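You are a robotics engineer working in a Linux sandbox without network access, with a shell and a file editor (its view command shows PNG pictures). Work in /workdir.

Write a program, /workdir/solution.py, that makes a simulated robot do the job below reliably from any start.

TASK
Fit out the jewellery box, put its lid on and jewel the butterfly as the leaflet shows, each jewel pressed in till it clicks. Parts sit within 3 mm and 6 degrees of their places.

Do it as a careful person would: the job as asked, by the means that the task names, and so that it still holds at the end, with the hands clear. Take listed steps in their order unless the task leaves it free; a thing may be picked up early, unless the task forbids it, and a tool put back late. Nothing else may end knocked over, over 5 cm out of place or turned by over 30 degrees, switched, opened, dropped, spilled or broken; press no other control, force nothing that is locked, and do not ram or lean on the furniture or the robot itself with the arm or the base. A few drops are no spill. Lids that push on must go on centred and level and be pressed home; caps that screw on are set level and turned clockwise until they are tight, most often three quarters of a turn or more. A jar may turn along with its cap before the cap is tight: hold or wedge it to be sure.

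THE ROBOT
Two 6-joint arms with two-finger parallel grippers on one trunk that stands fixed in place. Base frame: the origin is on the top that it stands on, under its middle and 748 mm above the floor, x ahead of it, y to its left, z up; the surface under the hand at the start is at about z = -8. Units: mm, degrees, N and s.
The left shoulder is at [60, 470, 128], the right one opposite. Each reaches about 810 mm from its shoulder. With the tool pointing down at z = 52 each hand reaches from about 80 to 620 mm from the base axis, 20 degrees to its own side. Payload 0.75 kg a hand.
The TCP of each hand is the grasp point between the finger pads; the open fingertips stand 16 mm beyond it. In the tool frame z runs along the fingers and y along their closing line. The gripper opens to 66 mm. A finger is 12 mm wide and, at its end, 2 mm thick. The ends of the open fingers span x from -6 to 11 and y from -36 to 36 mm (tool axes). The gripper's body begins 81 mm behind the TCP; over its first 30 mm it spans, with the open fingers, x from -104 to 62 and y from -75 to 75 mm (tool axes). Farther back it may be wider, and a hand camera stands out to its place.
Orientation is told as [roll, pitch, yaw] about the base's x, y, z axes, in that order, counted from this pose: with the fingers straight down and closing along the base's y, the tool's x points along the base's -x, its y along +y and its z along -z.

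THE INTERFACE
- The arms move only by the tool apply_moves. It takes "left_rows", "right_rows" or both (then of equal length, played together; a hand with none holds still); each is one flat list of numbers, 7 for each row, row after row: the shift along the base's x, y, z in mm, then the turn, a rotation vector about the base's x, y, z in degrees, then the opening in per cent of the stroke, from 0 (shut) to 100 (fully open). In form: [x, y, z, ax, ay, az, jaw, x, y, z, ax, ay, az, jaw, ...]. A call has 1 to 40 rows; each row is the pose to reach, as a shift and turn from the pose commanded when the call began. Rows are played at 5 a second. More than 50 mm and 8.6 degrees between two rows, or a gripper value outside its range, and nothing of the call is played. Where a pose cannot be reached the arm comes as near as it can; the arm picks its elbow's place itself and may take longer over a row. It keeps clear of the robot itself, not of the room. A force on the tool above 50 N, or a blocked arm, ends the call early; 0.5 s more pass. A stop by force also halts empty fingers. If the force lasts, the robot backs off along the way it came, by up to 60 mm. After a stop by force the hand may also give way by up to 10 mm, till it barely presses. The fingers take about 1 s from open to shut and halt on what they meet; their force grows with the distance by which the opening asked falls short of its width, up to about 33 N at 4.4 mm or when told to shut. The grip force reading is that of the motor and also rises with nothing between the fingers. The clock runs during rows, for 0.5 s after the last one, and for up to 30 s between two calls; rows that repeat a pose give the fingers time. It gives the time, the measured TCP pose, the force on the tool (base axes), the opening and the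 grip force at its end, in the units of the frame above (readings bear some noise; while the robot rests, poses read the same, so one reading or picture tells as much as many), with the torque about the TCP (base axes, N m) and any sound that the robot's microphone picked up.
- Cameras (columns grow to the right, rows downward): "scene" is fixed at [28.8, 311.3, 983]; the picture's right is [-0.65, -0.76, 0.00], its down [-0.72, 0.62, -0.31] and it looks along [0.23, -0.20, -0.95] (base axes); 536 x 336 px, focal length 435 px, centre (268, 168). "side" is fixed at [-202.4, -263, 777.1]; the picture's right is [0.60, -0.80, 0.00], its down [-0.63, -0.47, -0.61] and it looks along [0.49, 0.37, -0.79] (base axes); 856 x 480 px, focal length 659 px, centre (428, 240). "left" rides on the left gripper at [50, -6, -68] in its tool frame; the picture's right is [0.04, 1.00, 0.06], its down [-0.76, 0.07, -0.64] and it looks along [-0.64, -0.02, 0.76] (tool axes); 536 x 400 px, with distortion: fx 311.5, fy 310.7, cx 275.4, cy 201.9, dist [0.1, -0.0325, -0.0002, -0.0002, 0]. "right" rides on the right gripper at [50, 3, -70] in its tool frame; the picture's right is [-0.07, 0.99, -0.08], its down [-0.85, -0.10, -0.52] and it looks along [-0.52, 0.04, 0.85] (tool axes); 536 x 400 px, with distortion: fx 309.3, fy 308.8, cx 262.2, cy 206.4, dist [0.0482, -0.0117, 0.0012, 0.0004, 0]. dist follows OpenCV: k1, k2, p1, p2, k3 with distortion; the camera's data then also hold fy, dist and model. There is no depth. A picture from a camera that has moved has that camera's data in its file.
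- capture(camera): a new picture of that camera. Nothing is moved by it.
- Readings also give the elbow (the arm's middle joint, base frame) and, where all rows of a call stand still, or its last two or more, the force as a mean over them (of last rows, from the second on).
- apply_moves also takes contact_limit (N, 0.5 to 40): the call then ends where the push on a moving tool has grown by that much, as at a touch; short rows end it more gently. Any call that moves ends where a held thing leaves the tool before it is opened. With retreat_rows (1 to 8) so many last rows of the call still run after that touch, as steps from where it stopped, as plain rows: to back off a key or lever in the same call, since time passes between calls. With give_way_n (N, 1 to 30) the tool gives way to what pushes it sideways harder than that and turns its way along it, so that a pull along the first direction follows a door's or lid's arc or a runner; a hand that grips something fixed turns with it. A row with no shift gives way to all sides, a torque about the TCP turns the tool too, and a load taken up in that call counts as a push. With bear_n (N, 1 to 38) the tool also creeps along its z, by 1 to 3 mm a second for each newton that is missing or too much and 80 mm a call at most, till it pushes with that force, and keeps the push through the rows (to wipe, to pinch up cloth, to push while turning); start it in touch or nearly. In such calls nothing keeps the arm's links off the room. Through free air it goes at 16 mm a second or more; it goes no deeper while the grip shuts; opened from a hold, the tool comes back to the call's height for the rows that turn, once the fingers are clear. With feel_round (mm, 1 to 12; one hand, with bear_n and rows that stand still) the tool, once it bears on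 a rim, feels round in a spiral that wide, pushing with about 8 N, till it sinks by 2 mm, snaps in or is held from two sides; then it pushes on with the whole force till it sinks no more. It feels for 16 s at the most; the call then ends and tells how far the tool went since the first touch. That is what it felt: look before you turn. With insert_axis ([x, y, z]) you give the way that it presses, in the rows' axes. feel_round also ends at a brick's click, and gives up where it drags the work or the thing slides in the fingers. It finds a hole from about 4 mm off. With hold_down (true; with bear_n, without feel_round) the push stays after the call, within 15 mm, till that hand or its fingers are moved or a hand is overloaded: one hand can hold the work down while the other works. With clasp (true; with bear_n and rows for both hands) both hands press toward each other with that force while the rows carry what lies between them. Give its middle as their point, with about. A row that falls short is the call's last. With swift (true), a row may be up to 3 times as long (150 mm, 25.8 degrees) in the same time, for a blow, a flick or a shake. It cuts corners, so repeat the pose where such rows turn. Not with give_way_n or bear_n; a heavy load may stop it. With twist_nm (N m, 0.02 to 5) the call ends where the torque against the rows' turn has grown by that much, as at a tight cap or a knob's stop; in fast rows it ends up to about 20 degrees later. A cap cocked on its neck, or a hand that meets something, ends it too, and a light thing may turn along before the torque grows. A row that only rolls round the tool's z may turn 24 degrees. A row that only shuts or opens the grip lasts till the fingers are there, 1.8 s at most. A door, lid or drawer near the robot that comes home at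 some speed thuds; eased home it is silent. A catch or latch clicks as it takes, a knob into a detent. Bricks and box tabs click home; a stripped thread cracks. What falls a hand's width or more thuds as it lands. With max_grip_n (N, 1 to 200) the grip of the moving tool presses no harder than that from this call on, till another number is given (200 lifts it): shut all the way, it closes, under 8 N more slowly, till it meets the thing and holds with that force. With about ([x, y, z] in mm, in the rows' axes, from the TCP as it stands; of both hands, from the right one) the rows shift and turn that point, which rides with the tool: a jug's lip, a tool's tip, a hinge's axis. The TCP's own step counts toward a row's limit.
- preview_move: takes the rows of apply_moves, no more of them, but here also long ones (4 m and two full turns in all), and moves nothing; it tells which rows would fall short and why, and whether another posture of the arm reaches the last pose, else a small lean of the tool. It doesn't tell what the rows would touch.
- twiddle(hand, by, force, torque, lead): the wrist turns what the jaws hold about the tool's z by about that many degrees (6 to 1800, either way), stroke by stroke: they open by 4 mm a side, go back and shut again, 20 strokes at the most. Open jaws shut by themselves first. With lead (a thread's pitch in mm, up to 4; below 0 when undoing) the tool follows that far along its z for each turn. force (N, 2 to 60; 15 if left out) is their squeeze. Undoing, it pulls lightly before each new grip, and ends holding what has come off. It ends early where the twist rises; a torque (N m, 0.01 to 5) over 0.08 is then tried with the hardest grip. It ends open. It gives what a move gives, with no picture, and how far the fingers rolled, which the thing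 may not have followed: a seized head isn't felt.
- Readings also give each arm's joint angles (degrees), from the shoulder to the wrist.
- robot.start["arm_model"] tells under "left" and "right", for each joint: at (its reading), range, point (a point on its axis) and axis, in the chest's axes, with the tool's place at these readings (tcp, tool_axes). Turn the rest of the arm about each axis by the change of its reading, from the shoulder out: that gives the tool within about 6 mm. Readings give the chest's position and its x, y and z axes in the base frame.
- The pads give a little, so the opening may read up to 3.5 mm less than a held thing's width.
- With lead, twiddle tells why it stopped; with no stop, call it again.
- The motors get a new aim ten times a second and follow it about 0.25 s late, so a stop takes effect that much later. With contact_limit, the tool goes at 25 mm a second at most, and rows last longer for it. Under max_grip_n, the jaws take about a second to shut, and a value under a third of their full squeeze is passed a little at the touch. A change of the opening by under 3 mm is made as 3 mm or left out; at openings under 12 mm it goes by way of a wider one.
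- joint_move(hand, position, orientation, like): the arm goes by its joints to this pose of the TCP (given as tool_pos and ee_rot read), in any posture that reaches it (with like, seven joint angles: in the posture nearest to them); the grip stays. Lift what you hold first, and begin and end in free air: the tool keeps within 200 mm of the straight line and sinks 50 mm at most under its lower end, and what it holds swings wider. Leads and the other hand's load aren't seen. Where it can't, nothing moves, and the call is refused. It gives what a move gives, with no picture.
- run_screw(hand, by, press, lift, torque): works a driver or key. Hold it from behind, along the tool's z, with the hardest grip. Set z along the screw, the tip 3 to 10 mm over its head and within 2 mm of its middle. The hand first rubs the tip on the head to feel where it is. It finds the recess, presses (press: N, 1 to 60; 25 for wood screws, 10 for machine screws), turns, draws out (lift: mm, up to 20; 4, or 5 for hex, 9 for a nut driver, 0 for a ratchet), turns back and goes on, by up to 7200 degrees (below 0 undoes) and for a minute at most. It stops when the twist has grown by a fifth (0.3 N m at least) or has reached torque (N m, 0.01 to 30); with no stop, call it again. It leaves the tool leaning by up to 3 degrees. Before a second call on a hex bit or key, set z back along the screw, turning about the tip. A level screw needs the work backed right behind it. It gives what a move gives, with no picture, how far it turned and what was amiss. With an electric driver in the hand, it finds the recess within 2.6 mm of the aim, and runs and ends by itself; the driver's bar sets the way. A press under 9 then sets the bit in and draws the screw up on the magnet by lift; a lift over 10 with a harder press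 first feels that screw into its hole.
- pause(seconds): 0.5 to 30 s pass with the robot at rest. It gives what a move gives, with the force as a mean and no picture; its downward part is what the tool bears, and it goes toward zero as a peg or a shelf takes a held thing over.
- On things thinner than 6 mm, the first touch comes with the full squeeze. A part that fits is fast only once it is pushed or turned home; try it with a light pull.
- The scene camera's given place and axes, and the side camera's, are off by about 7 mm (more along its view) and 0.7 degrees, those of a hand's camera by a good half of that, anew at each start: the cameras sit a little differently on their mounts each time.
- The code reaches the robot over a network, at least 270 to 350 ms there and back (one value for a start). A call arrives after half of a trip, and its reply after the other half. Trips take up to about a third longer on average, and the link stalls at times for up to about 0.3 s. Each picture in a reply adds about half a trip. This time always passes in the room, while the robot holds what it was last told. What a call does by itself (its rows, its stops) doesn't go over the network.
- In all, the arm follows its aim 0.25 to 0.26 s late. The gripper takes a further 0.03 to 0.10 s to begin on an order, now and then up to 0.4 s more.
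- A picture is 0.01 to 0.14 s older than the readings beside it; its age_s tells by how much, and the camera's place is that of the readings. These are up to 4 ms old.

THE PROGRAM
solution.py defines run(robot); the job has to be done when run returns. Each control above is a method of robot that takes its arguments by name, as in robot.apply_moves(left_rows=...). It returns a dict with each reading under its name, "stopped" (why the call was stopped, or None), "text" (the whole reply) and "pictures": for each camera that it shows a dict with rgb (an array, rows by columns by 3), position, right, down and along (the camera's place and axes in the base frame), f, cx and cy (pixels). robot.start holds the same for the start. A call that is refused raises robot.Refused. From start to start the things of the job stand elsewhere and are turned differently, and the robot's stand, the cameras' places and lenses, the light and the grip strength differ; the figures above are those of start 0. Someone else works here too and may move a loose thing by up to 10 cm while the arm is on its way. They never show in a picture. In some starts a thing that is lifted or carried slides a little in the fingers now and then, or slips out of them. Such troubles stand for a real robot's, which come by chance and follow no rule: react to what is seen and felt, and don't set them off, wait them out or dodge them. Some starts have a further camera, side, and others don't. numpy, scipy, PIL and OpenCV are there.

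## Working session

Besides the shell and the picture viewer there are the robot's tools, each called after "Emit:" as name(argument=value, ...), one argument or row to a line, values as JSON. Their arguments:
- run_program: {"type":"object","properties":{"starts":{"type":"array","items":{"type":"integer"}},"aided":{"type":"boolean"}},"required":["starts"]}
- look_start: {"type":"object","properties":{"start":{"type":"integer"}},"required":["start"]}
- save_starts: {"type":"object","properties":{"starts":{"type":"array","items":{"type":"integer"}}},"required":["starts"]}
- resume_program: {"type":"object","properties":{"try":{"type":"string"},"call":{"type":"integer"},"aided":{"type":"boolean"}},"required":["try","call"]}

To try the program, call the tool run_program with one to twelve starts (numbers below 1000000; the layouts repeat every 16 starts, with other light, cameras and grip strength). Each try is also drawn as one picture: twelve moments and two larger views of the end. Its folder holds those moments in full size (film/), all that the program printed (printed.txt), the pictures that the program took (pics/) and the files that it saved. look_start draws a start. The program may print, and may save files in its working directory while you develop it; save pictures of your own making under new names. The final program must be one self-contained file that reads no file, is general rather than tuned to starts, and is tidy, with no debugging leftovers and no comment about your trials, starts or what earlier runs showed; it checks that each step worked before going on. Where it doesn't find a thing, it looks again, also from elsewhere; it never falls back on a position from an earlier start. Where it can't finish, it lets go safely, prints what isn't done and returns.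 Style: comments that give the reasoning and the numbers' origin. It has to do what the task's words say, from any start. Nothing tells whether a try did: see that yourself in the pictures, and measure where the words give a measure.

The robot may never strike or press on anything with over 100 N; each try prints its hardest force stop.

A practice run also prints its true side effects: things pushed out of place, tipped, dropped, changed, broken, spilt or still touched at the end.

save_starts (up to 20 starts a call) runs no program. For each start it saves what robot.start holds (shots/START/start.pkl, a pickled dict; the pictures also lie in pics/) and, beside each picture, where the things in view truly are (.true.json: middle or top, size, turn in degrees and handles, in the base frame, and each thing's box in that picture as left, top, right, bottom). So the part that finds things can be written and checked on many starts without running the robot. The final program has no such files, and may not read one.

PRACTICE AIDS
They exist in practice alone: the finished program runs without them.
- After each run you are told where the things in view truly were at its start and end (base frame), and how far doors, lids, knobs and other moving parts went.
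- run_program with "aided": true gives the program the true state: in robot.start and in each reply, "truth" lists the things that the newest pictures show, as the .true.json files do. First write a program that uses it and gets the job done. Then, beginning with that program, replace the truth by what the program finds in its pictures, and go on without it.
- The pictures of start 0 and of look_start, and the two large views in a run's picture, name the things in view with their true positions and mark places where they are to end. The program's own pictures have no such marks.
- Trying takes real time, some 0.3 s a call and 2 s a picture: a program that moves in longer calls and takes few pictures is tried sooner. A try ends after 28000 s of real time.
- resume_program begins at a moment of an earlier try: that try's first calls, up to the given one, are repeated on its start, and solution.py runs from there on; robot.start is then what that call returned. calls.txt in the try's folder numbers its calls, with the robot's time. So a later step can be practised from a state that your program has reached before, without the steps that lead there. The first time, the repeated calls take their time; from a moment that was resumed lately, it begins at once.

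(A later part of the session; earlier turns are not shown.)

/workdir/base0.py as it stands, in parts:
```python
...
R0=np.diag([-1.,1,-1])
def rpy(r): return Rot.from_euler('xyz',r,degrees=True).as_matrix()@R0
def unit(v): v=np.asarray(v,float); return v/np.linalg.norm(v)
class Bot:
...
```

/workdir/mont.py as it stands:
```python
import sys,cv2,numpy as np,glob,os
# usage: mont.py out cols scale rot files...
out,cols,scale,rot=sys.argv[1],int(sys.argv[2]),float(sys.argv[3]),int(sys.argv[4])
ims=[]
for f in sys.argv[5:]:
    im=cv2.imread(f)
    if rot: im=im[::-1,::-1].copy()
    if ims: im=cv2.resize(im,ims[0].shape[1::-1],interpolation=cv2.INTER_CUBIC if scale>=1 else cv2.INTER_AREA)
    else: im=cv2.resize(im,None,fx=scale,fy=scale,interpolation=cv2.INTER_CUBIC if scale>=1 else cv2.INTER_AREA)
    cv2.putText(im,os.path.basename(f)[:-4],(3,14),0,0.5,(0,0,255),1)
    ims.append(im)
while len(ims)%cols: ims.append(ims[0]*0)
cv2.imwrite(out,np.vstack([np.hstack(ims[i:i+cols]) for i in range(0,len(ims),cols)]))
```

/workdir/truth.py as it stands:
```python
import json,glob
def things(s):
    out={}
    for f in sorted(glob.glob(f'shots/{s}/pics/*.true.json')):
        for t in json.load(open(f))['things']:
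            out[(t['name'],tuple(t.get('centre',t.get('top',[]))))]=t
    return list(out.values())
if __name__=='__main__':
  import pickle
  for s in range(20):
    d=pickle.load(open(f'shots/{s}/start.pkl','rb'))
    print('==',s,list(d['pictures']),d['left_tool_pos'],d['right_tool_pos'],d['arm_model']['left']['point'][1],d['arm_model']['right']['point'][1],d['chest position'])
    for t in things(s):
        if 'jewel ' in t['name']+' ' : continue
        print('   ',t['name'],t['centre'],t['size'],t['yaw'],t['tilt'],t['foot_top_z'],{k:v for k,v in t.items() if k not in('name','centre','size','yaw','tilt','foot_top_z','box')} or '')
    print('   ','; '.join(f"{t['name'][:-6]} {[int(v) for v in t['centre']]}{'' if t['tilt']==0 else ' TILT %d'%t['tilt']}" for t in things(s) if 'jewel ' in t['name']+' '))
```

View /workdir/v/a.png

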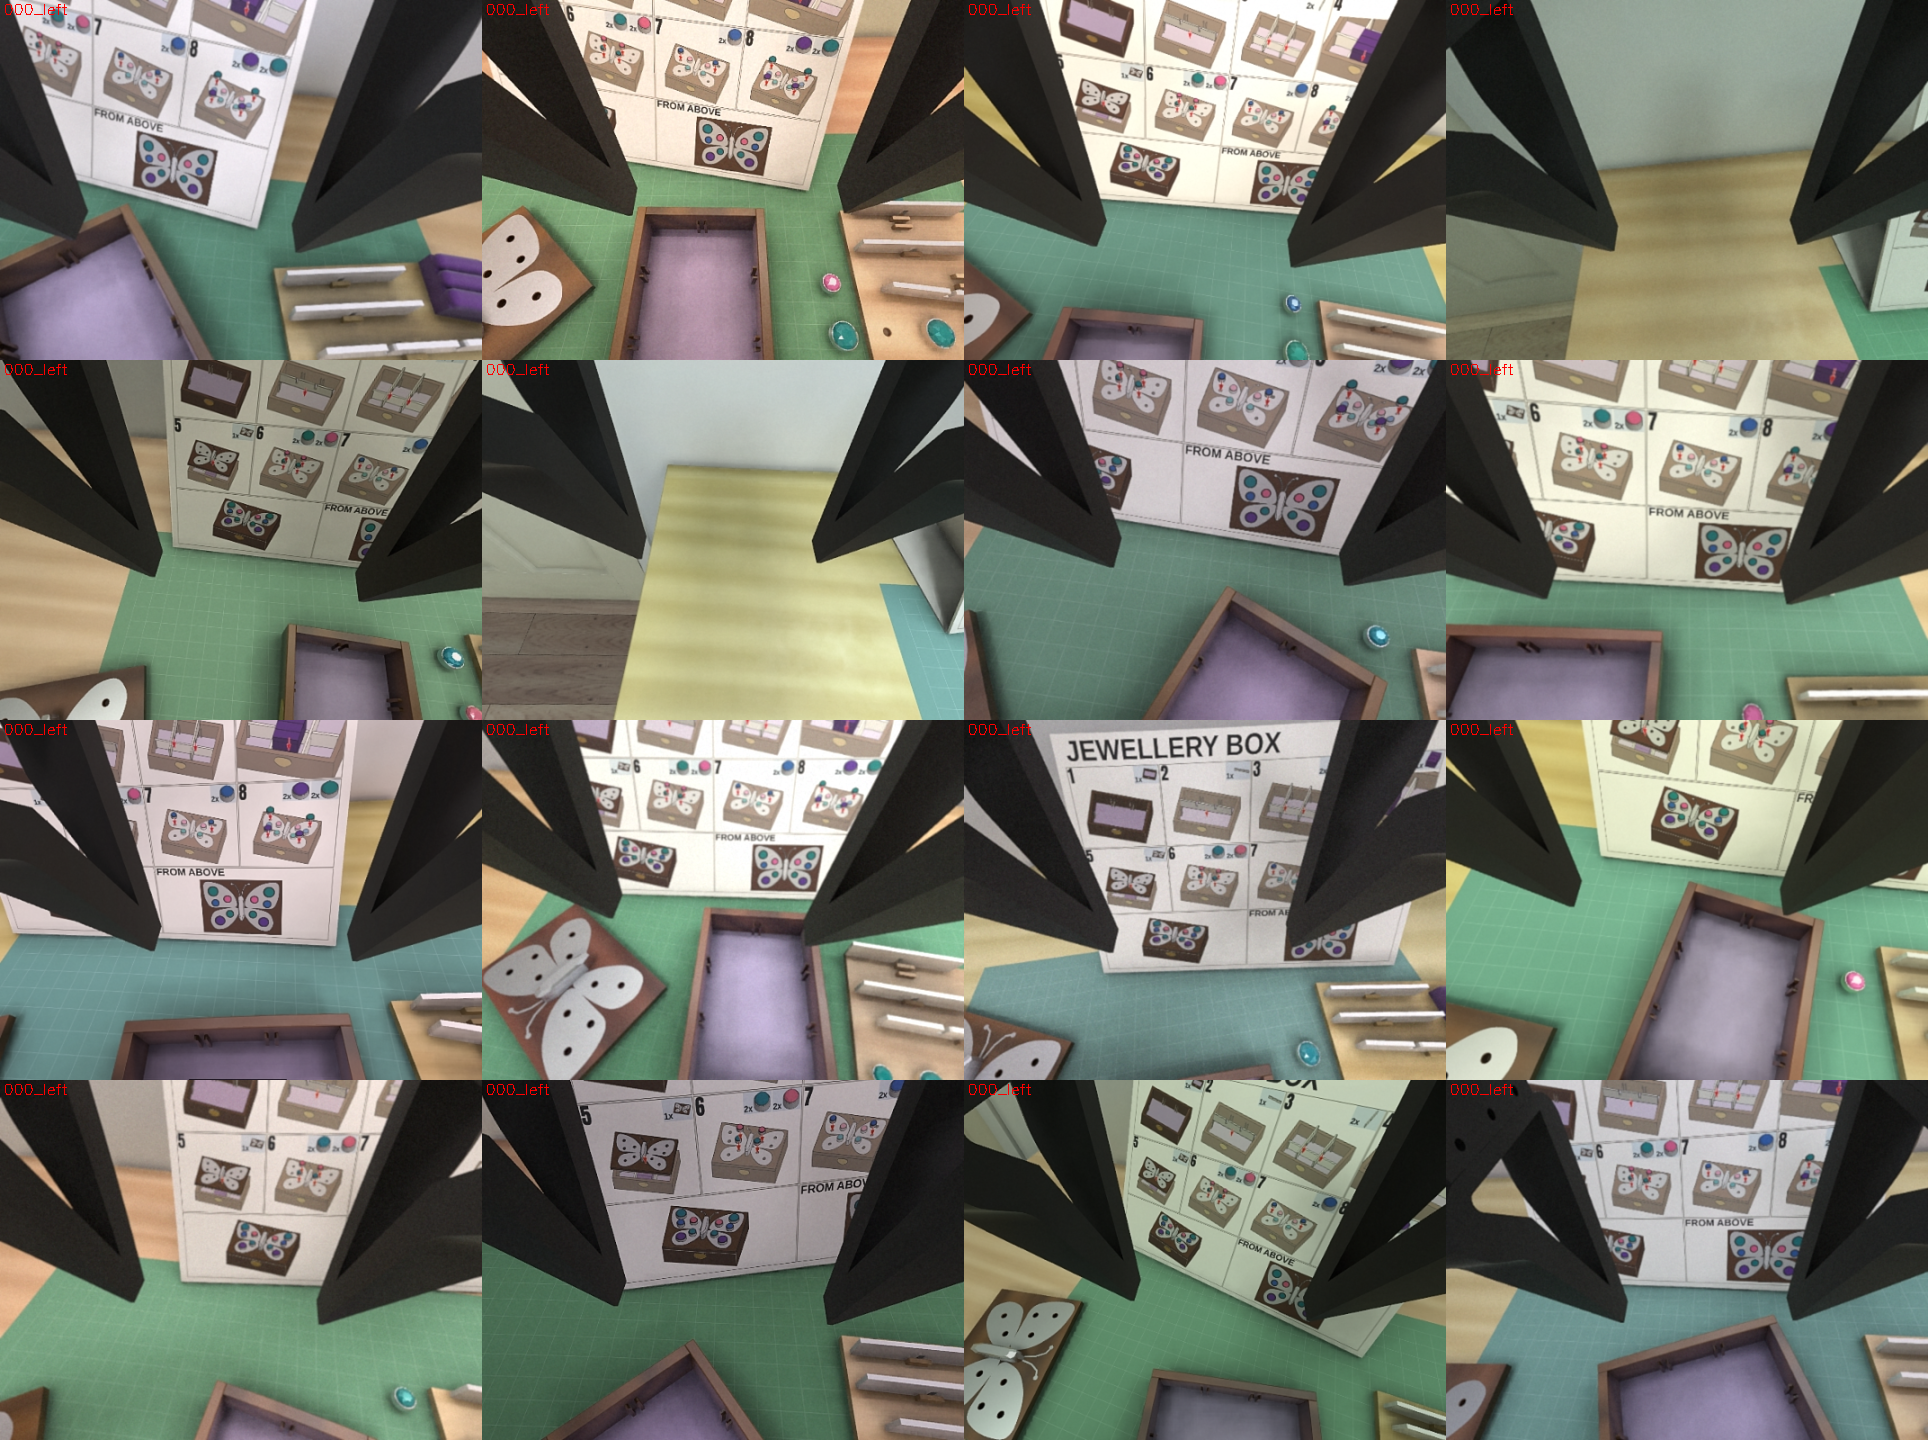

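```bash
cd /workdir
cat > kin0.py <<'E'
import numpy as np
from scipy.spatial.transform import Rotation as Rot
SIDE={'left':-1.,'right':1.}
def rz(a): c,s=np.cos(a),np.sin(a); return np.array([[c,-s,0],[s,c,0],[0,0,1]])
def ry(a): c,s=np.cos(a),np.sin(a); return np.array([[c,0,s],[0,1,0],[-s,0,c]])
def fk(h,q,full=False):
    s=SIDE[h]; q=np.radians(q); S=np.array([60,-470*s,128.])
    R1=rz(s*q[0]); R2=R1@ry(q[1]); E=S+R2@[59.55,0,300]; R3=R2@ry(q[2]); W=E+R3@[0,0,300]
    R4=R3@rz(s*q[3]); R5=R4@ry(q[4]); R6=R5@rz(s*q[5]); p=W+R6@[0,0,199.8]
    if full: return p,R6,np.array([S,S,E,W,W,W]),np.array([[0,0,s],R1[:,1],R1[:,1],s*R3[:,2],R4[:,1],s*R5[:,2]])
    return p,R6
def ik(h,p,R):
    s=SIDE[h]; S=np.array([60,-470*s,128.]); w=np.array(p)-R[:,2]*199.8-S
    a=np.hypot(59.55,300); d=np.linalg.norm(w); az=np.arctan2(w[1],w[0])
    c=(d*d-a*a-300**2)/(2*a*300)
    if abs(c)>1: return None
    e=np.arccos(c); up=np.arctan2(np.hypot(w[0],w[1]),w[2])-np.arctan2(300*np.sin(e),a+300*c)
    o=np.arctan2(59.55,300); q2=up-o; q3=e+o
    M=(rz(az)@ry(q2+q3)).T@R
    q5=np.arccos(np.clip(M[2,2],-1,1)); q4=np.arctan2(M[1,2],M[0,2]); q6=np.arctan2(M[2,1],-M[2,0])
    return np.degrees([s*az,q2,q3,s*q4,q5,s*q6])
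def joints(r,h): return np.array(r[h+'_joint angles'])[[0,1,3,4,5,6]]
def jac(h,q):
    p,R,P,A=fk(h,q,True); return np.vstack([np.cross(A,p-P).T/1000,A.T])
E
cat base0.py kin0.py > solution.py; cat >> solution.py <<'E'
def run(robot):
    b=Bot(robot); L=[]
    for h,p in (('left',[300,200,120]),('left',[280,-20,120]),('right',[280,-150,120])):
        if h=='right': robot.joint_move(hand='left',position=[300,300,200],orientation=[0,0,0])
        else: robot.joint_move(hand='right',position=[300,-350,200],orientation=[0,0,0])
        r=robot.joint_move(hand=h,position=p,orientation=[0,0,0]); print(r['text'])
        q0=ik(h,p,rpy([0,0,0])); qc=q0.copy(); L.append((h,qc.copy(),r))
        def to(q,n=1):
            nonlocal qc
            p0,Ra=fk(h,qc); p1,Rb=fk(h,q)
            row=list(p1-p0)+list(Rot.from_matrix(Rb@Ra.T).as_rotvec(degrees=True))+[100]
            r=robot.apply_moves(**{h+'_rows':[float(x) for x in row*n]}); qc=q.copy(); L.append((h,qc.copy(),r))
        for a in [0,0,1,2,3,3,3.1,3.2,3.3,3,2.7,2.4,2.1,1.8,1.5,1.2,.9,.6,.3,0,0,-3,-3,0,0]: to(q0+a)
        to(qc,10)
        rng=np.random.default_rng(0)
        for i in range(15): to(q0+rng.uniform(-3,3,6))
    pickle.dump(L,open('log.pkl','wb'))
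E
python3 -c "
from base0 import *; from kin0 import *
for s in range(3):
  d=pickle.load(open(f'shots/{s}/start.pkl','rb'))
  for h in SIDE:
    q=np.array(d['arm_model'][h]['at'])[[0,1,3,4,5,6]]
    p,R=fk(h,q); print(p-d[h+'_tool_pos'],Rot.from_matrix(R@rpy(d[h+'_ee_rot']).T).as_rotvec(degrees=True), ik(h,p,R)-q)
"
```

```text
[ 0.00869295 -0.008489    0.01965402] [ 0.0226803   0.00135142 -0.03775221] [ 1.42108547e-14  1.06581410e-14 -2.13162821e-14  1.63757896e-15
  2.84217094e-14  1.42108547e-14]
[ 0.16760373  0.18578252 -0.1236321 ] [-0.03201275  0.07438082  0.09625949] [0.00000000e+00 1.24344979e-14 0.00000000e+00 7.63278329e-17
 0.00000000e+00 0.00000000e+00]
[-0.0436278  -0.06605349 -0.02592583] [-0.00897059  0.05049229 -0.06226884] [-7.10542736e-15 -3.55271368e-15  0.00000000e+00 -7.21644966e-16
  0.00000000e+00 -1.42108547e-14]
[-0.07822971 -0.03968037 -0.01302588] [ 0.04268151  0.08688261 -0.00115378] [ 0.00000000e+00  1.42108547e-14 -2.84217094e-14  1.08246745e-15
  1.42108547e-14  7.10542736e-15]
[ 0.13895579 -0.03722934 -0.01412213] [ 0.05253865 -0.00205255 -0.06227512] [ 7.10542736e-15  1.77635684e-15  0.00000000e+00 -1.30451205e-15
  0.00000000e+00  0.00000000e+00]
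[-0.1605951   0.09011825 -0.1093902 ] [-0.04200909  0.05597639  0.06833618] [ 0.00000000e+00 -3.55271368e-15  0.00000000e+00  1.45716772e-15
  0.00000000e+00  0.00000000e+00]
```

Emit:
run_program(
  starts=[0,2],
)

```text
start 0: the program crashed; ended at 28 s after 24 calls; force stops 0; side effects: none; picture: runs/004_start0/film.png
truly, at the start (base frame, mm): walnut jewellery box middle [338.0, 182.0, 17.0], turned -143.0 degrees; butterfly lid middle [277.0, 400.0, 10.0], turned 4.0 degrees; long divider middle [343.0, -77.0, 17.0], turned 97.0 degrees; short divider middle [368.0, -31.0, 17.0], turned 97.0 degrees; short divider middle [398.0, -28.0, 17.0], turned 97.0 degrees; purple ring pad middle [397.0, -137.0, 18.0], turned -96.0 degrees; large teal jewel middle [246.0, -4.0, 7.0], turned 81.0 degrees; large teal jewel middle [293.0, -40.0, 7.0], turned 119.0 degrees; small pink jewel middle [302.0, -124.0, 7.0], turned -120.0 degrees; small pink jewel middle [256.0, -87.0, 7.0], turned -37.0 degrees; small blue jewel middle [277.0, 46.0, 1.0], turned -121.0 degrees; small blue jewel middle [288.0, 1.0, 7.0], turned -81.0 degrees; large purple jewel middle [221.0, -186.0, 2.0], turned 109.0 degrees; large purple jewel middle [298.0, -82.0, 7.0], turned -164.0 degrees; small teal jewel middle [261.0, -129.0, 7.0], turned -123.0 degrees; small teal jewel middle [307.0, -166.0, 7.0], turned -96.0 degrees
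truly, at the end (base frame, mm): walnut jewellery box middle [338.0, 182.0, 17.0], turned -143.0 degrees; butterfly lid middle [277.0, 400.0, 10.0], turned 4.0 degrees; long divider middle [343.0, -77.0, 17.0], turned 97.0 degrees; short divider middle [368.0, -31.0, 17.0], turned 97.0 degrees; short divider middle [398.0, -28.0, 17.0], turned 97.0 degrees; purple ring pad middle [397.0, -137.0, 18.0], turned -96.0 degrees; large teal jewel middle [246.0, -4.0, 7.0], turned 81.0 degrees; large teal jewel middle [293.0, -40.0, 7.0], turned 119.0 degrees; small pink jewel middle [302.0, -124.0, 7.0], turned -120.0 degrees; small pink jewel middle [256.0, -87.0, 7.0], turned -37.0 degrees; small blue jewel middle [277.0, 46.0, 1.0], turned -121.0 degrees; small blue jewel middle [288.0, 1.0, 7.0], turned -81.0 degrees; large purple jewel middle [221.0, -186.0, 2.0], turned 109.0 degrees; large purple jewel middle [298.0, -82.0, 7.0], turned -164.0 degrees; small teal jewel middle [261.0, -129.0, 7.0], turned -123.0 degrees; small teal jewel middle [307.0, -166.0, 7.0], turned -96.0 degrees
time_s: 3.5
left_tool_pos: [298.1, 199.8, 111.4]
left_ee_rot: [1.2, 1.0, 0.1]
left_wrist_force: [8.2, -9.3, 0.1]
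left_ft_torque: [0.18, 0.29, 0.03]
left_finger_gap: 66.0
left_grasp_force: 0.1
left_joint angles: [48.6, 5.2, 0.0, 106.4, 0.0, 70.0, 48.7]
left_elbow: [117.2, 405.0, 421.1]
right_tool_pos: [299.6, -349.3, 195.3]
right_ee_rot: [-0.4, 0.9, 0.1]
right_wrist_force: [7.5, 3.9, 2.7]
right_ft_torque: [0.02, 0.2, 0.01]
right_finger_gap: 66.0
right_grasp_force: 0.1
right_joint angles: [26.7, -16.1, 0.0, 113.3, 0.0, 83.7, 26.6]
right_elbow: [37.0, -482.3, 433.0]
chest position: [0.1, -0.3, 128.2]
chest axes: [[1.0, 0.0, 0.0], [0.0, 1.0, 0.0], [0.0, 0.0, 1.0]]
Traceback (most recent call last):
  File "solution.py", line 61, in run
    for a in [0,0,1,2,3,3,3.1,3.2,3.3,3,2.7,2.4,2.1,1.8,1.5,1.2,.9,.6,.3,0,0,-3,-3,0,0]: to(q0+a)
                                                                                         ~~^^^^^^
  File "solution.py", line 60, in to
    r=robot.apply_moves(**{h+'_rows':[float(x) for x in row*n]}); qc=q.copy(); L.append((h,qc.copy(),r))
Refused: row 1 steps farther than a row can; nothing moved

start 2: the program crashed; ended at 26 s after 24 calls; force stops 0; side effects: none; picture: runs/004_start2/film.png
truly, at the start (base frame, mm): walnut jewellery box middle [218.0, 207.0, 23.0], turned -175.0 degrees; butterfly lid middle [275.0, 429.0, 17.0], turned 66.0 degrees; long divider middle [292.0, -86.0, 23.0], turned 92.0 degrees; short divider middle [321.0, -43.0, 23.0], turned 92.0 degrees; short divider middle [351.0, -42.0, 23.0], turned 92.0 degrees; purple ring pad middle [358.0, -176.0, 25.0], turned -74.0 degrees; large teal jewel middle [306.0, 49.0, 8.0], turned -93.0 degrees; large teal jewel middle [208.0, -174.0, 14.0], turned 151.0 degrees; small pink jewel middle [243.0, -4.0, 13.0], turned -138.0 degrees; small pink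 jewel middle [248.0, -130.0, 13.0], turned 55.0 degrees; small blue jewel middle [353.0, 50.0, 8.0], turned 170.0 degrees; small blue jewel middle [264.0, -207.0, 7.0], turned 26.0 degrees; large purple jewel middle [246.0, -88.0, 14.0], turned -151.0 degrees; large purple jewel middle [212.0, 42.0, 8.0], turned -27.0 degrees; small teal jewel middle [206.0, -132.0, 13.0], turned -20.0 degrees; small teal jewel middle [204.0, -90.0, 13.0], turned 64.0 degrees
truly, at the end (base frame, mm): walnut jewellery box middle [218.0, 207.0, 23.0], turned -175.0 degrees; butterfly lid middle [275.0, 429.0, 17.0], turned 66.0 degrees; long divider middle [292.0, -86.0, 23.0], turned 92.0 degrees; short divider middle [321.0, -43.0, 23.0], turned 92.0 degrees; short divider middle [351.0, -42.0, 23.0], turned 92.0 degrees; purple ring pad middle [358.0, -176.0, 25.0], turned -74.0 degrees; large teal jewel middle [306.0, 49.0, 8.0], turned -93.0 degrees; large teal jewel middle [208.0, -174.0, 14.0], turned 151.0 degrees; small pink jewel middle [243.0, -4.0, 13.0], turned -138.0 degrees; small pink jewel middle [248.0, -130.0, 13.0], turned 55.0 degrees; small blue jewel middle [353.0, 50.0, 8.0], turned 170.0 degrees; small blue jewel middle [264.0, -207.0, 7.0], turned 26.0 degrees; large purple jewel middle [246.0, -88.0, 14.0], turned -151.0 degrees; large purple jewel middle [212.0, 42.0, 8.0], turned -27.0 degrees; small teal jewel middle [206.0, -132.0, 13.0], turned -20.0 degrees; small teal jewel middle [204.0, -90.0, 13.0], turned 64.0 degrees
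time_s: 3.5
left_tool_pos: [298.5, 200.3, 111.2]
left_ee_rot: [1.1, 0.9, -0.2]
left_wrist_force: [8.1, -8.9, -0.4]
left_ft_torque: [0.21, 0.19, 0.04]
left_finger_gap: 65.9
left_grasp_force: 0.0
left_joint angles: [48.5, 5.1, 0.0, 106.5, -0.1, 69.9, 48.3]
left_elbow: [116.8, 404.9, 422.1]
right_tool_pos: [300.2, -349.7, 195.1]
right_ee_rot: [-0.6, 1.0, 0.0]
right_wrist_force: [7.9, 3.9, 2.8]
right_ft_torque: [-0.23, 0.2, -0.01]
right_finger_gap: 65.9
right_grasp_force: 0.0
right_joint angles: [26.6, -15.9, 0.0, 113.2, 0.0, 83.9, 26.6]
right_elbow: [38.0, -481.0, 433.0]
chest position: [0.0, 0.1, 128.1]
chest axes: [[1.0, 0.0, 0.0], [0.0, 1.0, 0.0], [0.0, 0.0, 1.0]]
Traceback (most recent call last):
  File "solution.py", line 61, in run
    for a in [0,0,1,2,3,3,3.1,3.2,3.3,3,2.7,2.4,2.1,1.8,1.5,1.2,.9,.6,.3,0,0,-3,-3,0,0]: to(q0+a)
                                                                                         ~~^^^^^^
  File "solution.py", line 60, in to
    r=robot.apply_moves(**{h+'_rows':[float(x) for x in row*n]}); qc=q.copy(); L.append((h,qc.copy(),r))
Refused: row 1 steps farther than a row can; nothing moved
```

```bash
cd /workdir && python3 - <<'E'
s=open('solution.py').read()
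s=s.replace("for x in row*n]","for x in ([v/2 for v in row[:6]]+[100] if np.abs(q-qc).max()>1.5 else [])+row*n]").replace("rng.uniform(-3,3,6)","rng.uniform(-2.5,2.5,6)").replace("print(r['text'])","")
open('solution.py','w').write(s)
E
```

```text
(no output)
```

Emit:
run_program(
  starts=[0,2],
  aided=true,
)

```text
start 0: the program ran to its end; ended at 163 s after 129 calls; force stops 0; side effects: none; picture: runs/005_start0/film.png
truly, at the start (base frame, mm): walnut jewellery box middle [338.0, 182.0, 17.0], turned -143.0 degrees; butterfly lid middle [277.0, 400.0, 10.0], turned 4.0 degrees; long divider middle [343.0, -77.0, 17.0], turned 97.0 degrees; short divider middle [368.0, -31.0, 17.0], turned 97.0 degrees; short divider middle [398.0, -28.0, 17.0], turned 97.0 degrees; purple ring pad middle [397.0, -137.0, 18.0], turned -96.0 degrees; large teal jewel middle [246.0, -4.0, 7.0], turned 81.0 degrees; large teal jewel middle [293.0, -40.0, 7.0], turned 119.0 degrees; small pink jewel middle [302.0, -124.0, 7.0], turned -120.0 degrees; small pink jewel middle [256.0, -87.0, 7.0], turned -37.0 degrees; small blue jewel middle [277.0, 46.0, 1.0], turned -121.0 degrees; small blue jewel middle [288.0, 1.0, 7.0], turned -81.0 degrees; large purple jewel middle [221.0, -186.0, 2.0], turned 109.0 degrees; large purple jewel middle [298.0, -82.0, 7.0], turned -164.0 degrees; small teal jewel middle [261.0, -129.0, 7.0], turned -123.0 degrees; small teal jewel middle [307.0, -166.0, 7.0], turned -96.0 degrees
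truly, at the end (base frame, mm): walnut jewellery box middle [338.0, 182.0, 17.0], turned -143.0 degrees; butterfly lid middle [277.0, 400.0, 10.0], turned 4.0 degrees; long divider middle [343.0, -77.0, 17.0], turned 97.0 degrees; short divider middle [368.0, -31.0, 17.0], turned 97.0 degrees; short divider middle [398.0, -28.0, 17.0], turned 97.0 degrees; purple ring pad middle [397.0, -137.0, 18.0], turned -96.0 degrees; large teal jewel middle [246.0, -4.0, 7.0], turned 81.0 degrees; large teal jewel middle [293.0, -40.0, 7.0], turned 119.0 degrees; small pink jewel middle [302.0, -124.0, 7.0], turned -120.0 degrees; small pink jewel middle [256.0, -87.0, 7.0], turned -37.0 degrees; small blue jewel middle [277.0, 46.0, 1.0], turned -121.0 degrees; small blue jewel middle [288.0, 1.0, 7.0], turned -81.0 degrees; large purple jewel middle [221.0, -186.0, 2.0], turned 109.0 degrees; large purple jewel middle [298.0, -82.0, 7.0], turned -164.0 degrees; small teal jewel middle [261.0, -129.0, 7.0], turned -123.0 degrees; small teal jewel middle [307.0, -166.0, 7.0], turned -96.0 degrees

start 2: the program ran to its end; ended at 157 s after 129 calls; force stops 0; side effects: none; picture: runs/005_start2/film.png
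truly, at the start (base frame, mm): walnut jewellery box middle [218.0, 207.0, 23.0], turned -175.0 degrees; butterfly lid middle [275.0, 429.0, 17.0], turned 66.0 degrees; long divider middle [292.0, -86.0, 23.0], turned 92.0 degrees; short divider middle [321.0, -43.0, 23.0], turned 92.0 degrees; short divider middle [351.0, -42.0, 23.0], turned 92.0 degrees; purple ring pad middle [358.0, -176.0, 25.0], turned -74.0 degrees; large teal jewel middle [306.0, 49.0, 8.0], turned -93.0 degrees; large teal jewel middle [208.0, -174.0, 14.0], turned 151.0 degrees; small pink jewel middle [243.0, -4.0, 13.0], turned -138.0 degrees; small pink jewel middle [248.0, -130.0, 13.0], turned 55.0 degrees; small blue jewel middle [353.0, 50.0, 8.0], turned 170.0 degrees; small blue jewel middle [264.0, -207.0, 7.0], turned 26.0 degrees; large purple jewel middle [246.0, -88.0, 14.0], turned -151.0 degrees; large purple jewel middle [212.0, 42.0, 8.0], turned -27.0 degrees; small teal jewel middle [206.0, -132.0, 13.0], turned -20.0 degrees; small teal jewel middle [204.0, -90.0, 13.0], turned 64.0 degrees
truly, at the end (base frame, mm): walnut jewellery box middle [218.0, 207.0, 23.0], turned -175.0 degrees; butterfly lid middle [275.0, 429.0, 17.0], turned 66.0 degrees; long divider middle [292.0, -86.0, 23.0], turned 92.0 degrees; short divider middle [321.0, -43.0, 23.0], turned 92.0 degrees; short divider middle [351.0, -42.0, 23.0], turned 92.0 degrees; purple ring pad middle [358.0, -176.0, 25.0], turned -74.0 degrees; large teal jewel middle [306.0, 49.0, 8.0], turned -93.0 degrees; large teal jewel middle [208.0, -174.0, 14.0], turned 151.0 degrees; small pink jewel middle [243.0, -4.0, 13.0], turned -138.0 degrees; small pink jewel middle [248.0, -130.0, 13.0], turned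 55.0 degrees; small blue jewel middle [353.0, 50.0, 8.0], turned 170.0 degrees; small blue jewel middle [264.0, -207.0, 7.0], turned 26.0 degrees; large purple jewel middle [246.0, -88.0, 14.0], turned -151.0 degrees; large purple jewel middle [212.0, 42.0, 8.0], turned -27.0 degrees; small teal jewel middle [206.0, -132.0, 13.0], turned -20.0 degrees; small teal jewel middle [204.0, -90.0, 13.0], turned 64.0 degrees
```

```bash
cd /workdir && python3 -c "import matplotlib; print(matplotlib.__version__)"; cat > an1.py <<'E'
from base0 import *; from kin0 import *
np.set_printoptions(precision=2,suppress=True,linewidth=200,sign=' ',floatmode='fixed')
for s in (0,2):
  L=pickle.load(open(f'runs/005_start{s}/log.pkl','rb'))
  E=[];T=[]
  for i,(h,qc,r) in enumerate(L):
    q=ik(h,r[h+'_tool_pos'],rpy(r[h+'_ee_rot'])); tau=jac(h,q).T@np.r_[r[h+'_wrist_force'],r[h+'_ft_torque']]
    if s==0 and i<42: print(i,'%.1f'%r['time_s'],'%.1f'%(qc-L[0][1])[0],q-qc,tau,joints(r,h)-q if i<5 else '')
    E.append(q-qc);T.append(tau)
  E=np.array(E);T=np.array(T)
  for k in range(3):
    e=E[k*42:k*42+42];t=T[k*42:k*42+42]
    fits=[np.polyfit(t[:,j],e[:,j],1) for j in range(6)]
    print(s,k,'deg/Nm',np.array([f[0] for f in fits]),'off',np.array([f[1] for f in fits]),'res',np.array([np.std(e[:,j]-np.polyval(fits[j],t[:,j])) for j in range(6)]),'band',(e[18]-e[8])/2)
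E
python3 an1.py
```

```text
0 3.5 0.0 [ 0.20  1.41  0.01 -0.04  0.15  0.31] [-0.08  0.11 -3.57  0.07 -2.18  0.03] [ 0.03 -0.08  0.08  0.04  0.04 -0.07]
1 4.6 0.0 [ 0.17  1.36  0.13  0.02 -0.01  0.25] [ 0.12  0.22 -3.09  0.15 -1.90  0.04] [ 0.07 -0.03  0.06 -0.02  0.09 -0.01]
2 5.7 0.0 [ 0.17  1.36  0.13  0.02 -0.01  0.25] [-0.08  0.17 -3.10  0.08 -1.90  0.06] [ 0.07 -0.03  0.06 -0.02  0.09 -0.01]
3 6.8 1.0 [-0.05  0.46 -0.19 -0.38 -0.26 -0.31] [-0.22 -1.28 -1.21 -0.28 -0.43 -0.05] [-0.01 -0.03 -0.02  0.08  0.04 -0.15]
4 7.9 2.0 [ 0.03  0.07  0.16 -0.24 -0.50 -0.06] [-0.18 -1.50 -1.31 -0.23 -0.37 -0.03] [ 0.00 -0.04  0.03  0.04 -0.02 -0.11]
5 9.0 3.0 [-0.22  0.19  0.12 -0.11 -0.45 -0.36] [ 0.16 -1.23 -1.17 -0.03 -0.10 -0.07] 
6 10.1 3.0 [-0.05  0.39  0.13 -0.04 -0.39 -0.24] [-0.11 -0.86  0.09 -0.10  0.27 -0.02] 
7 11.2 3.1 [-0.16  0.24  0.19 -0.13 -0.45 -0.37] [ 0.08 -1.19 -1.15  0.02 -0.42  0.00] 
8 12.3 3.2 [-0.07  0.21  0.02 -0.24 -0.43  0.21] [-0.16 -1.22 -1.09 -0.22 -0.37 -0.07] 
9 13.4 3.3 [-0.16  0.11  0.14  0.11 -0.31  0.02] [ 0.04 -1.19 -1.18 -0.03 -0.34  0.01] 
10 14.5 3.0 [ 0.12  0.49  0.35  0.27  0.11 -0.05] [ 0.02 -0.22 -0.19  0.14  0.27  0.03] 
11 15.6 2.7 [ 0.04  0.78  0.66  0.14  0.03 -0.05] [ 0.15  0.86  0.90  0.18  0.44  0.04] 
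12 16.7 2.4 [-0.03  1.03  0.66  0.02  0.17  0.09] [ 0.14  1.61  1.73  0.13  0.58  0.05] 
13 17.8 2.1 [-0.13  1.45  0.37 -0.04  0.49  0.07] [ 0.15  1.11  0.88  0.22  0.23  0.01] 
14 19.0 1.8 [-0.14  1.61  0.66  0.26  0.09  0.01] [ 0.36  1.57  0.32  0.28 -0.34  0.05] 
15 20.3 1.5 [ 0.07  1.52  0.58  0.08  0.08 -0.02] [ 0.00  1.60  0.01 -0.04 -0.58  0.01] 
16 21.3 1.2 [ 0.15  1.42  0.81 -0.02  0.03  0.26] [ 0.13  1.84  0.63  0.17 -0.25  0.03] 
17 22.4 0.9 [-0.25  1.64  0.73  0.29  0.09 -0.11] [-0.11  2.18  1.05 -0.01 -0.16  0.02] 
18 23.5 0.6 [ 0.02  1.76  0.56  0.18  0.23 -0.15] [ 0.23  1.69  0.16  0.19 -0.49  0.04] 
19 24.6 0.3 [ 0.01  1.78  0.46  0.01  0.17  0.04] [ 0.27  2.16  0.99  0.14 -0.51  0.03] 
20 25.7 0.0 [ 0.11  1.81  0.47  0.09  0.19  0.15] [ 0.15  2.08  1.23  0.18 -0.16  0.05] 
21 26.8 0.0 [ 0.11  1.81  0.47  0.09  0.19  0.15] [ 0.04  2.07  0.97  0.18 -0.31  0.03] 
22 28.1 -3.0 [-0.13  1.17  1.44  0.30 -0.12 -0.06] [-0.05  1.97  0.99  0.14 -0.05  0.07] 
23 29.2 -3.0 [-0.15  1.22  1.20  0.31  0.07 -0.09] [ 0.08  2.11  1.10  0.19 -0.12  0.04] 
24 30.6 0.0 [ 0.28 -0.06  0.55 -0.39 -0.68  0.41] [-0.02 -1.40 -0.98 -0.15 -0.23 -0.04] 
25 31.7 0.0 [ 0.23  0.19  0.53 -0.28 -0.42  0.43] [ 0.06 -0.88 -0.02 -0.07  0.16 -0.03] 
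26 34.6 0.0 [ 0.23  0.19  0.53 -0.28 -0.42  0.43] [ 0.19 -0.73 -0.11 -0.01  0.01 -0.05] 
27 35.9 0.7 [-0.08  1.33  1.12  0.33 -0.39  0.04] [-0.50  2.09  1.18 -0.07 -0.59  0.05] 
28 37.2 0.5 [ 0.11 -0.28  0.64 -0.13 -0.24  0.19] [-0.08 -1.31 -1.02 -0.12  0.23 -0.02] 
29 38.5 1.8 [-0.18  1.20  0.25  0.24 -0.16 -0.05] [-0.00  0.61 -2.79  0.05 -2.51  0.01] 
30 39.7 -1.0 [ 0.24  0.13  0.98 -0.02  0.40  0.03] [ 0.06  0.62  3.26  0.20  2.10  0.02] 
31 41.1 0.6 [-0.07  0.38  0.51 -0.40  0.10  0.07] [-0.19 -0.23 -2.02 -0.17 -0.88 -0.05] 
32 42.4 0.9 [-0.26  0.37  1.48  0.08  0.06  0.24] [-0.14  1.53  2.02  0.02  0.70  0.04] 
33 43.6 -0.1 [ 0.05 -0.29  0.48  0.14 -0.11 -0.10] [ 0.27 -1.48 -1.29  0.27 -0.16  0.03] 
34 45.0 0.5 [ 0.05  1.35  1.01 -0.14  0.23 -0.04] [ 0.06  2.20  1.14 -0.12 -0.18 -0.04] 
35 46.3 -2.1 [ 0.25  0.27 -0.20  0.15 -0.15  0.49] [ 0.35 -1.23 -1.14  0.31 -0.40  0.04] 
36 47.5 -0.8 [-0.13  1.51  0.84  0.08  0.04  0.03] [-0.09  1.62  0.54 -0.18 -0.22 -0.06] 
37 48.8 -0.5 [ 0.06  1.17  1.24 -0.00 -0.43 -0.04] [-0.22  2.15  1.36 -0.04 -0.33  0.02] 
38 50.1 -1.5 [ 0.15 -0.22  0.52  0.25 -0.56 -0.27] [-0.17 -1.11 -0.93 -0.01 -0.31 -0.00] 
39 51.4 -0.3 [-0.16 -0.03  0.29 -0.23 -0.23  0.05] [-0.03 -1.45 -1.64 -0.14 -0.41 -0.05] 
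40 52.8 2.2 [-0.24  1.39  0.02 -0.33  0.08  0.37] [-0.22  0.32 -3.15 -0.25 -1.94 -0.03] 
41 54.1 -0.4 [ 0.21  0.54  0.27 -0.17  0.43  0.28] [ 0.04 -0.03  1.97 -0.11  1.63 -0.02] 
0 0 deg/Nm [ 0.20  0.42  0.18  0.85  0.06  0.14] off [ 0.01  0.66  0.55 -0.02 -0.06  0.06] res [ 0.15  0.35  0.30  0.16  0.28  0.21] band [ 0.05  0.77  0.27  0.21  0.33 -0.18]
0 1 deg/Nm [ 0.03  0.32 -0.02  0.78  0.01  4.92] off [-0.01  0.85  0.63  0.04  0.00 -0.01] res [ 0.13  0.68  0.68  0.19  0.37  0.18] band [ 0.19  0.47  0.57  0.00 -0.21  0.30]
0 2 deg/Nm [ 0.47  0.33  0.24  0.46  0.04  2.20] off [-0.02  0.65  0.35 -0.06  0.06 -0.01] res [ 0.22  0.41  0.25  0.14  0.19  0.27] band [ 0.21  0.77  0.30  0.16  0.18  0.19]
2 0 deg/Nm [ 0.34  0.35  0.13  0.60  0.08  0.94] off [-0.03  0.65  0.48 -0.00  0.01 -0.02] res [ 0.16  0.29  0.25  0.16  0.28  0.20] band [ 0.02  0.58  0.31  0.18  0.05 -0.16]
2 1 deg/Nm [ 0.16  0.31  0.03  0.84  0.03  3.83] off [ 0.02  1.03  0.43 -0.06  0.04 -0.05] res [ 0.13  0.53  0.50  0.18  0.27  0.19] band [ 0.06  0.64  0.30  0.17  0.07  0.16]
2 2 deg/Nm [ 0.32  0.35  0.17  0.69  0.06  1.59] off [ 0.01  0.72  0.42 -0.01 -0.00 -0.01] res [ 0.17  0.31  0.28  0.17  0.23  0.23] band [ 0.17  0.65  0.34  0.24  0.32  0.12]Traceback (most recent call last):
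  File "<string>", line 1, in <module>
    import matplotlib; print(matplotlib.__version__)
    ^^^^^^^^^^^^^^^^^
ModuleNotFoundError: No module named 'matplotlib'
```

```bash
cd /workdir && cat base0.py kin0.py > solution.py; cat >> solution.py <<'E'
def run(robot):
    b=Bot(robot); L=[]
    h='left'; p=np.array([60+300,470-300,150.])
    robot.joint_move(hand='right',position=[300,-350,200],orientation=[0,0,0])
    r=robot.joint_move(hand=h,position=list(p),orientation=[0,0,0]); L.append(('s',p.copy(),r))
    rad=unit([1,-1,0]); tan=unit([1,1,0]); up=np.array([0,0,1.])
    def st(tag,d,n=1,**kw):
        nonlocal p
        rows=[]
        for i in range(1,n+1): rows+=list(d*i/n)+[0,0,0,100]
        r=robot.apply_moves(left_rows=[float(x) for x in rows],**kw); p=p+d; L.append((tag,p.copy(),r))
    for i in range(8): st('tiny',tan*0.02*(-1)**i)
    for i in range(14): st('tan.4',tan*0.4)
    for i in range(12): st('tan-.4',-tan*0.4)
    for i in range(6): st('tan2',tan*2)
    for i in range(12): st('dn.5',-up*0.5)
    for i in range(8): st('dn2',-up*2)
    for i in range(5): st('dn4slow',-up*4,8)
    for i in range(14): st('rad.7',rad*0.7)
    for i in range(14): st('rad-.7',-rad*0.7)
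    for i in range(14): st('up1.5',up*1.5)
    for i in range(6): st('dn10',-up*10); st('0',up*0)
    pickle.dump(L,open('log.pkl','wb'))
E
cat > an2.py <<'E'
from base0 import *; from kin0 import *
import sys
np.set_printoptions(precision=2,suppress=True,linewidth=200,sign=' ',floatmode='fixed')
L=pickle.load(open(sys.argv[1]+'/log.pkl','rb'))
M=np.array([unit([1,-1,0]),unit([1,1,0]),[0,0,1]]); h='left'
p0=L[0][1]; q0=ik(h,p0,R0)
for tag,p,r in L:
    q=ik(h,r[h+'_tool_pos'],rpy(r[h+'_ee_rot']))
    f=lambda v,n=1:' '.join('%5.*f'%(n,x) for x in v)
    print('%7s'%tag,f(M@(p-p0)),'|',f(M@(r['left_tool_pos']-p0)),'|',f(joints(r,h)-np.round(q0,1)),'|',f(M@r['left_wrist_force'],0))
E
```

```text
(no output)
```

Emit:
run_program(
  starts=[2],
  aided=true,
)

```text
start 2: the program ran to its end; ended at 136 s after 121 calls; force stops 0; side effects: none; picture: runs/006_start2/film.png
truly, at the start (base frame, mm): walnut jewellery box middle [218.0, 207.0, 23.0], turned -175.0 degrees; butterfly lid middle [275.0, 429.0, 17.0], turned 66.0 degrees; long divider middle [292.0, -86.0, 23.0], turned 92.0 degrees; short divider middle [321.0, -43.0, 23.0], turned 92.0 degrees; short divider middle [351.0, -42.0, 23.0], turned 92.0 degrees; purple ring pad middle [358.0, -176.0, 25.0], turned -74.0 degrees; large teal jewel middle [306.0, 49.0, 8.0], turned -93.0 degrees; large teal jewel middle [208.0, -174.0, 14.0], turned 151.0 degrees; small pink jewel middle [243.0, -4.0, 13.0], turned -138.0 degrees; small pink jewel middle [248.0, -130.0, 13.0], turned 55.0 degrees; small blue jewel middle [353.0, 50.0, 8.0], turned 170.0 degrees; small blue jewel middle [264.0, -207.0, 7.0], turned 26.0 degrees; large purple jewel middle [246.0, -88.0, 14.0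], turned -151.0 degrees; large purple jewel middle [212.0, 42.0, 8.0], turned -27.0 degrees; small teal jewel middle [206.0, -132.0, 13.0], turned -20.0 degrees; small teal jewel middle [204.0, -90.0, 13.0], turned 64.0 degrees
truly, at the end (base frame, mm): walnut jewellery box middle [218.0, 207.0, 23.0], turned -175.0 degrees; butterfly lid middle [275.0, 429.0, 17.0], turned 66.0 degrees; long divider middle [292.0, -86.0, 23.0], turned 92.0 degrees; short divider middle [321.0, -43.0, 23.0], turned 92.0 degrees; short divider middle [351.0, -42.0, 23.0], turned 92.0 degrees; purple ring pad middle [358.0, -176.0, 25.0], turned -74.0 degrees; large teal jewel middle [306.0, 49.0, 8.0], turned -93.0 degrees; large teal jewel middle [208.0, -174.0, 14.0], turned 151.0 degrees; small pink jewel middle [243.0, -4.0, 13.0], turned -138.0 degrees; small pink jewel middle [248.0, -130.0, 13.0], turned 55.0 degrees; small blue jewel middle [353.0, 50.0, 8.0], turned 170.0 degrees; small blue jewel middle [264.0, -207.0, 7.0], turned 26.0 degrees; large purple jewel middle [246.0, -88.0, 14.0], turned -151.0 degrees; large purple jewel middle [212.0, 42.0, 8.0], turned -27.0 degrees; small teal jewel middle [206.0, -132.0, 13.0], turned -20.0 degrees; small teal jewel middle [204.0, -90.0, 13.0], turned 64.0 degrees
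```

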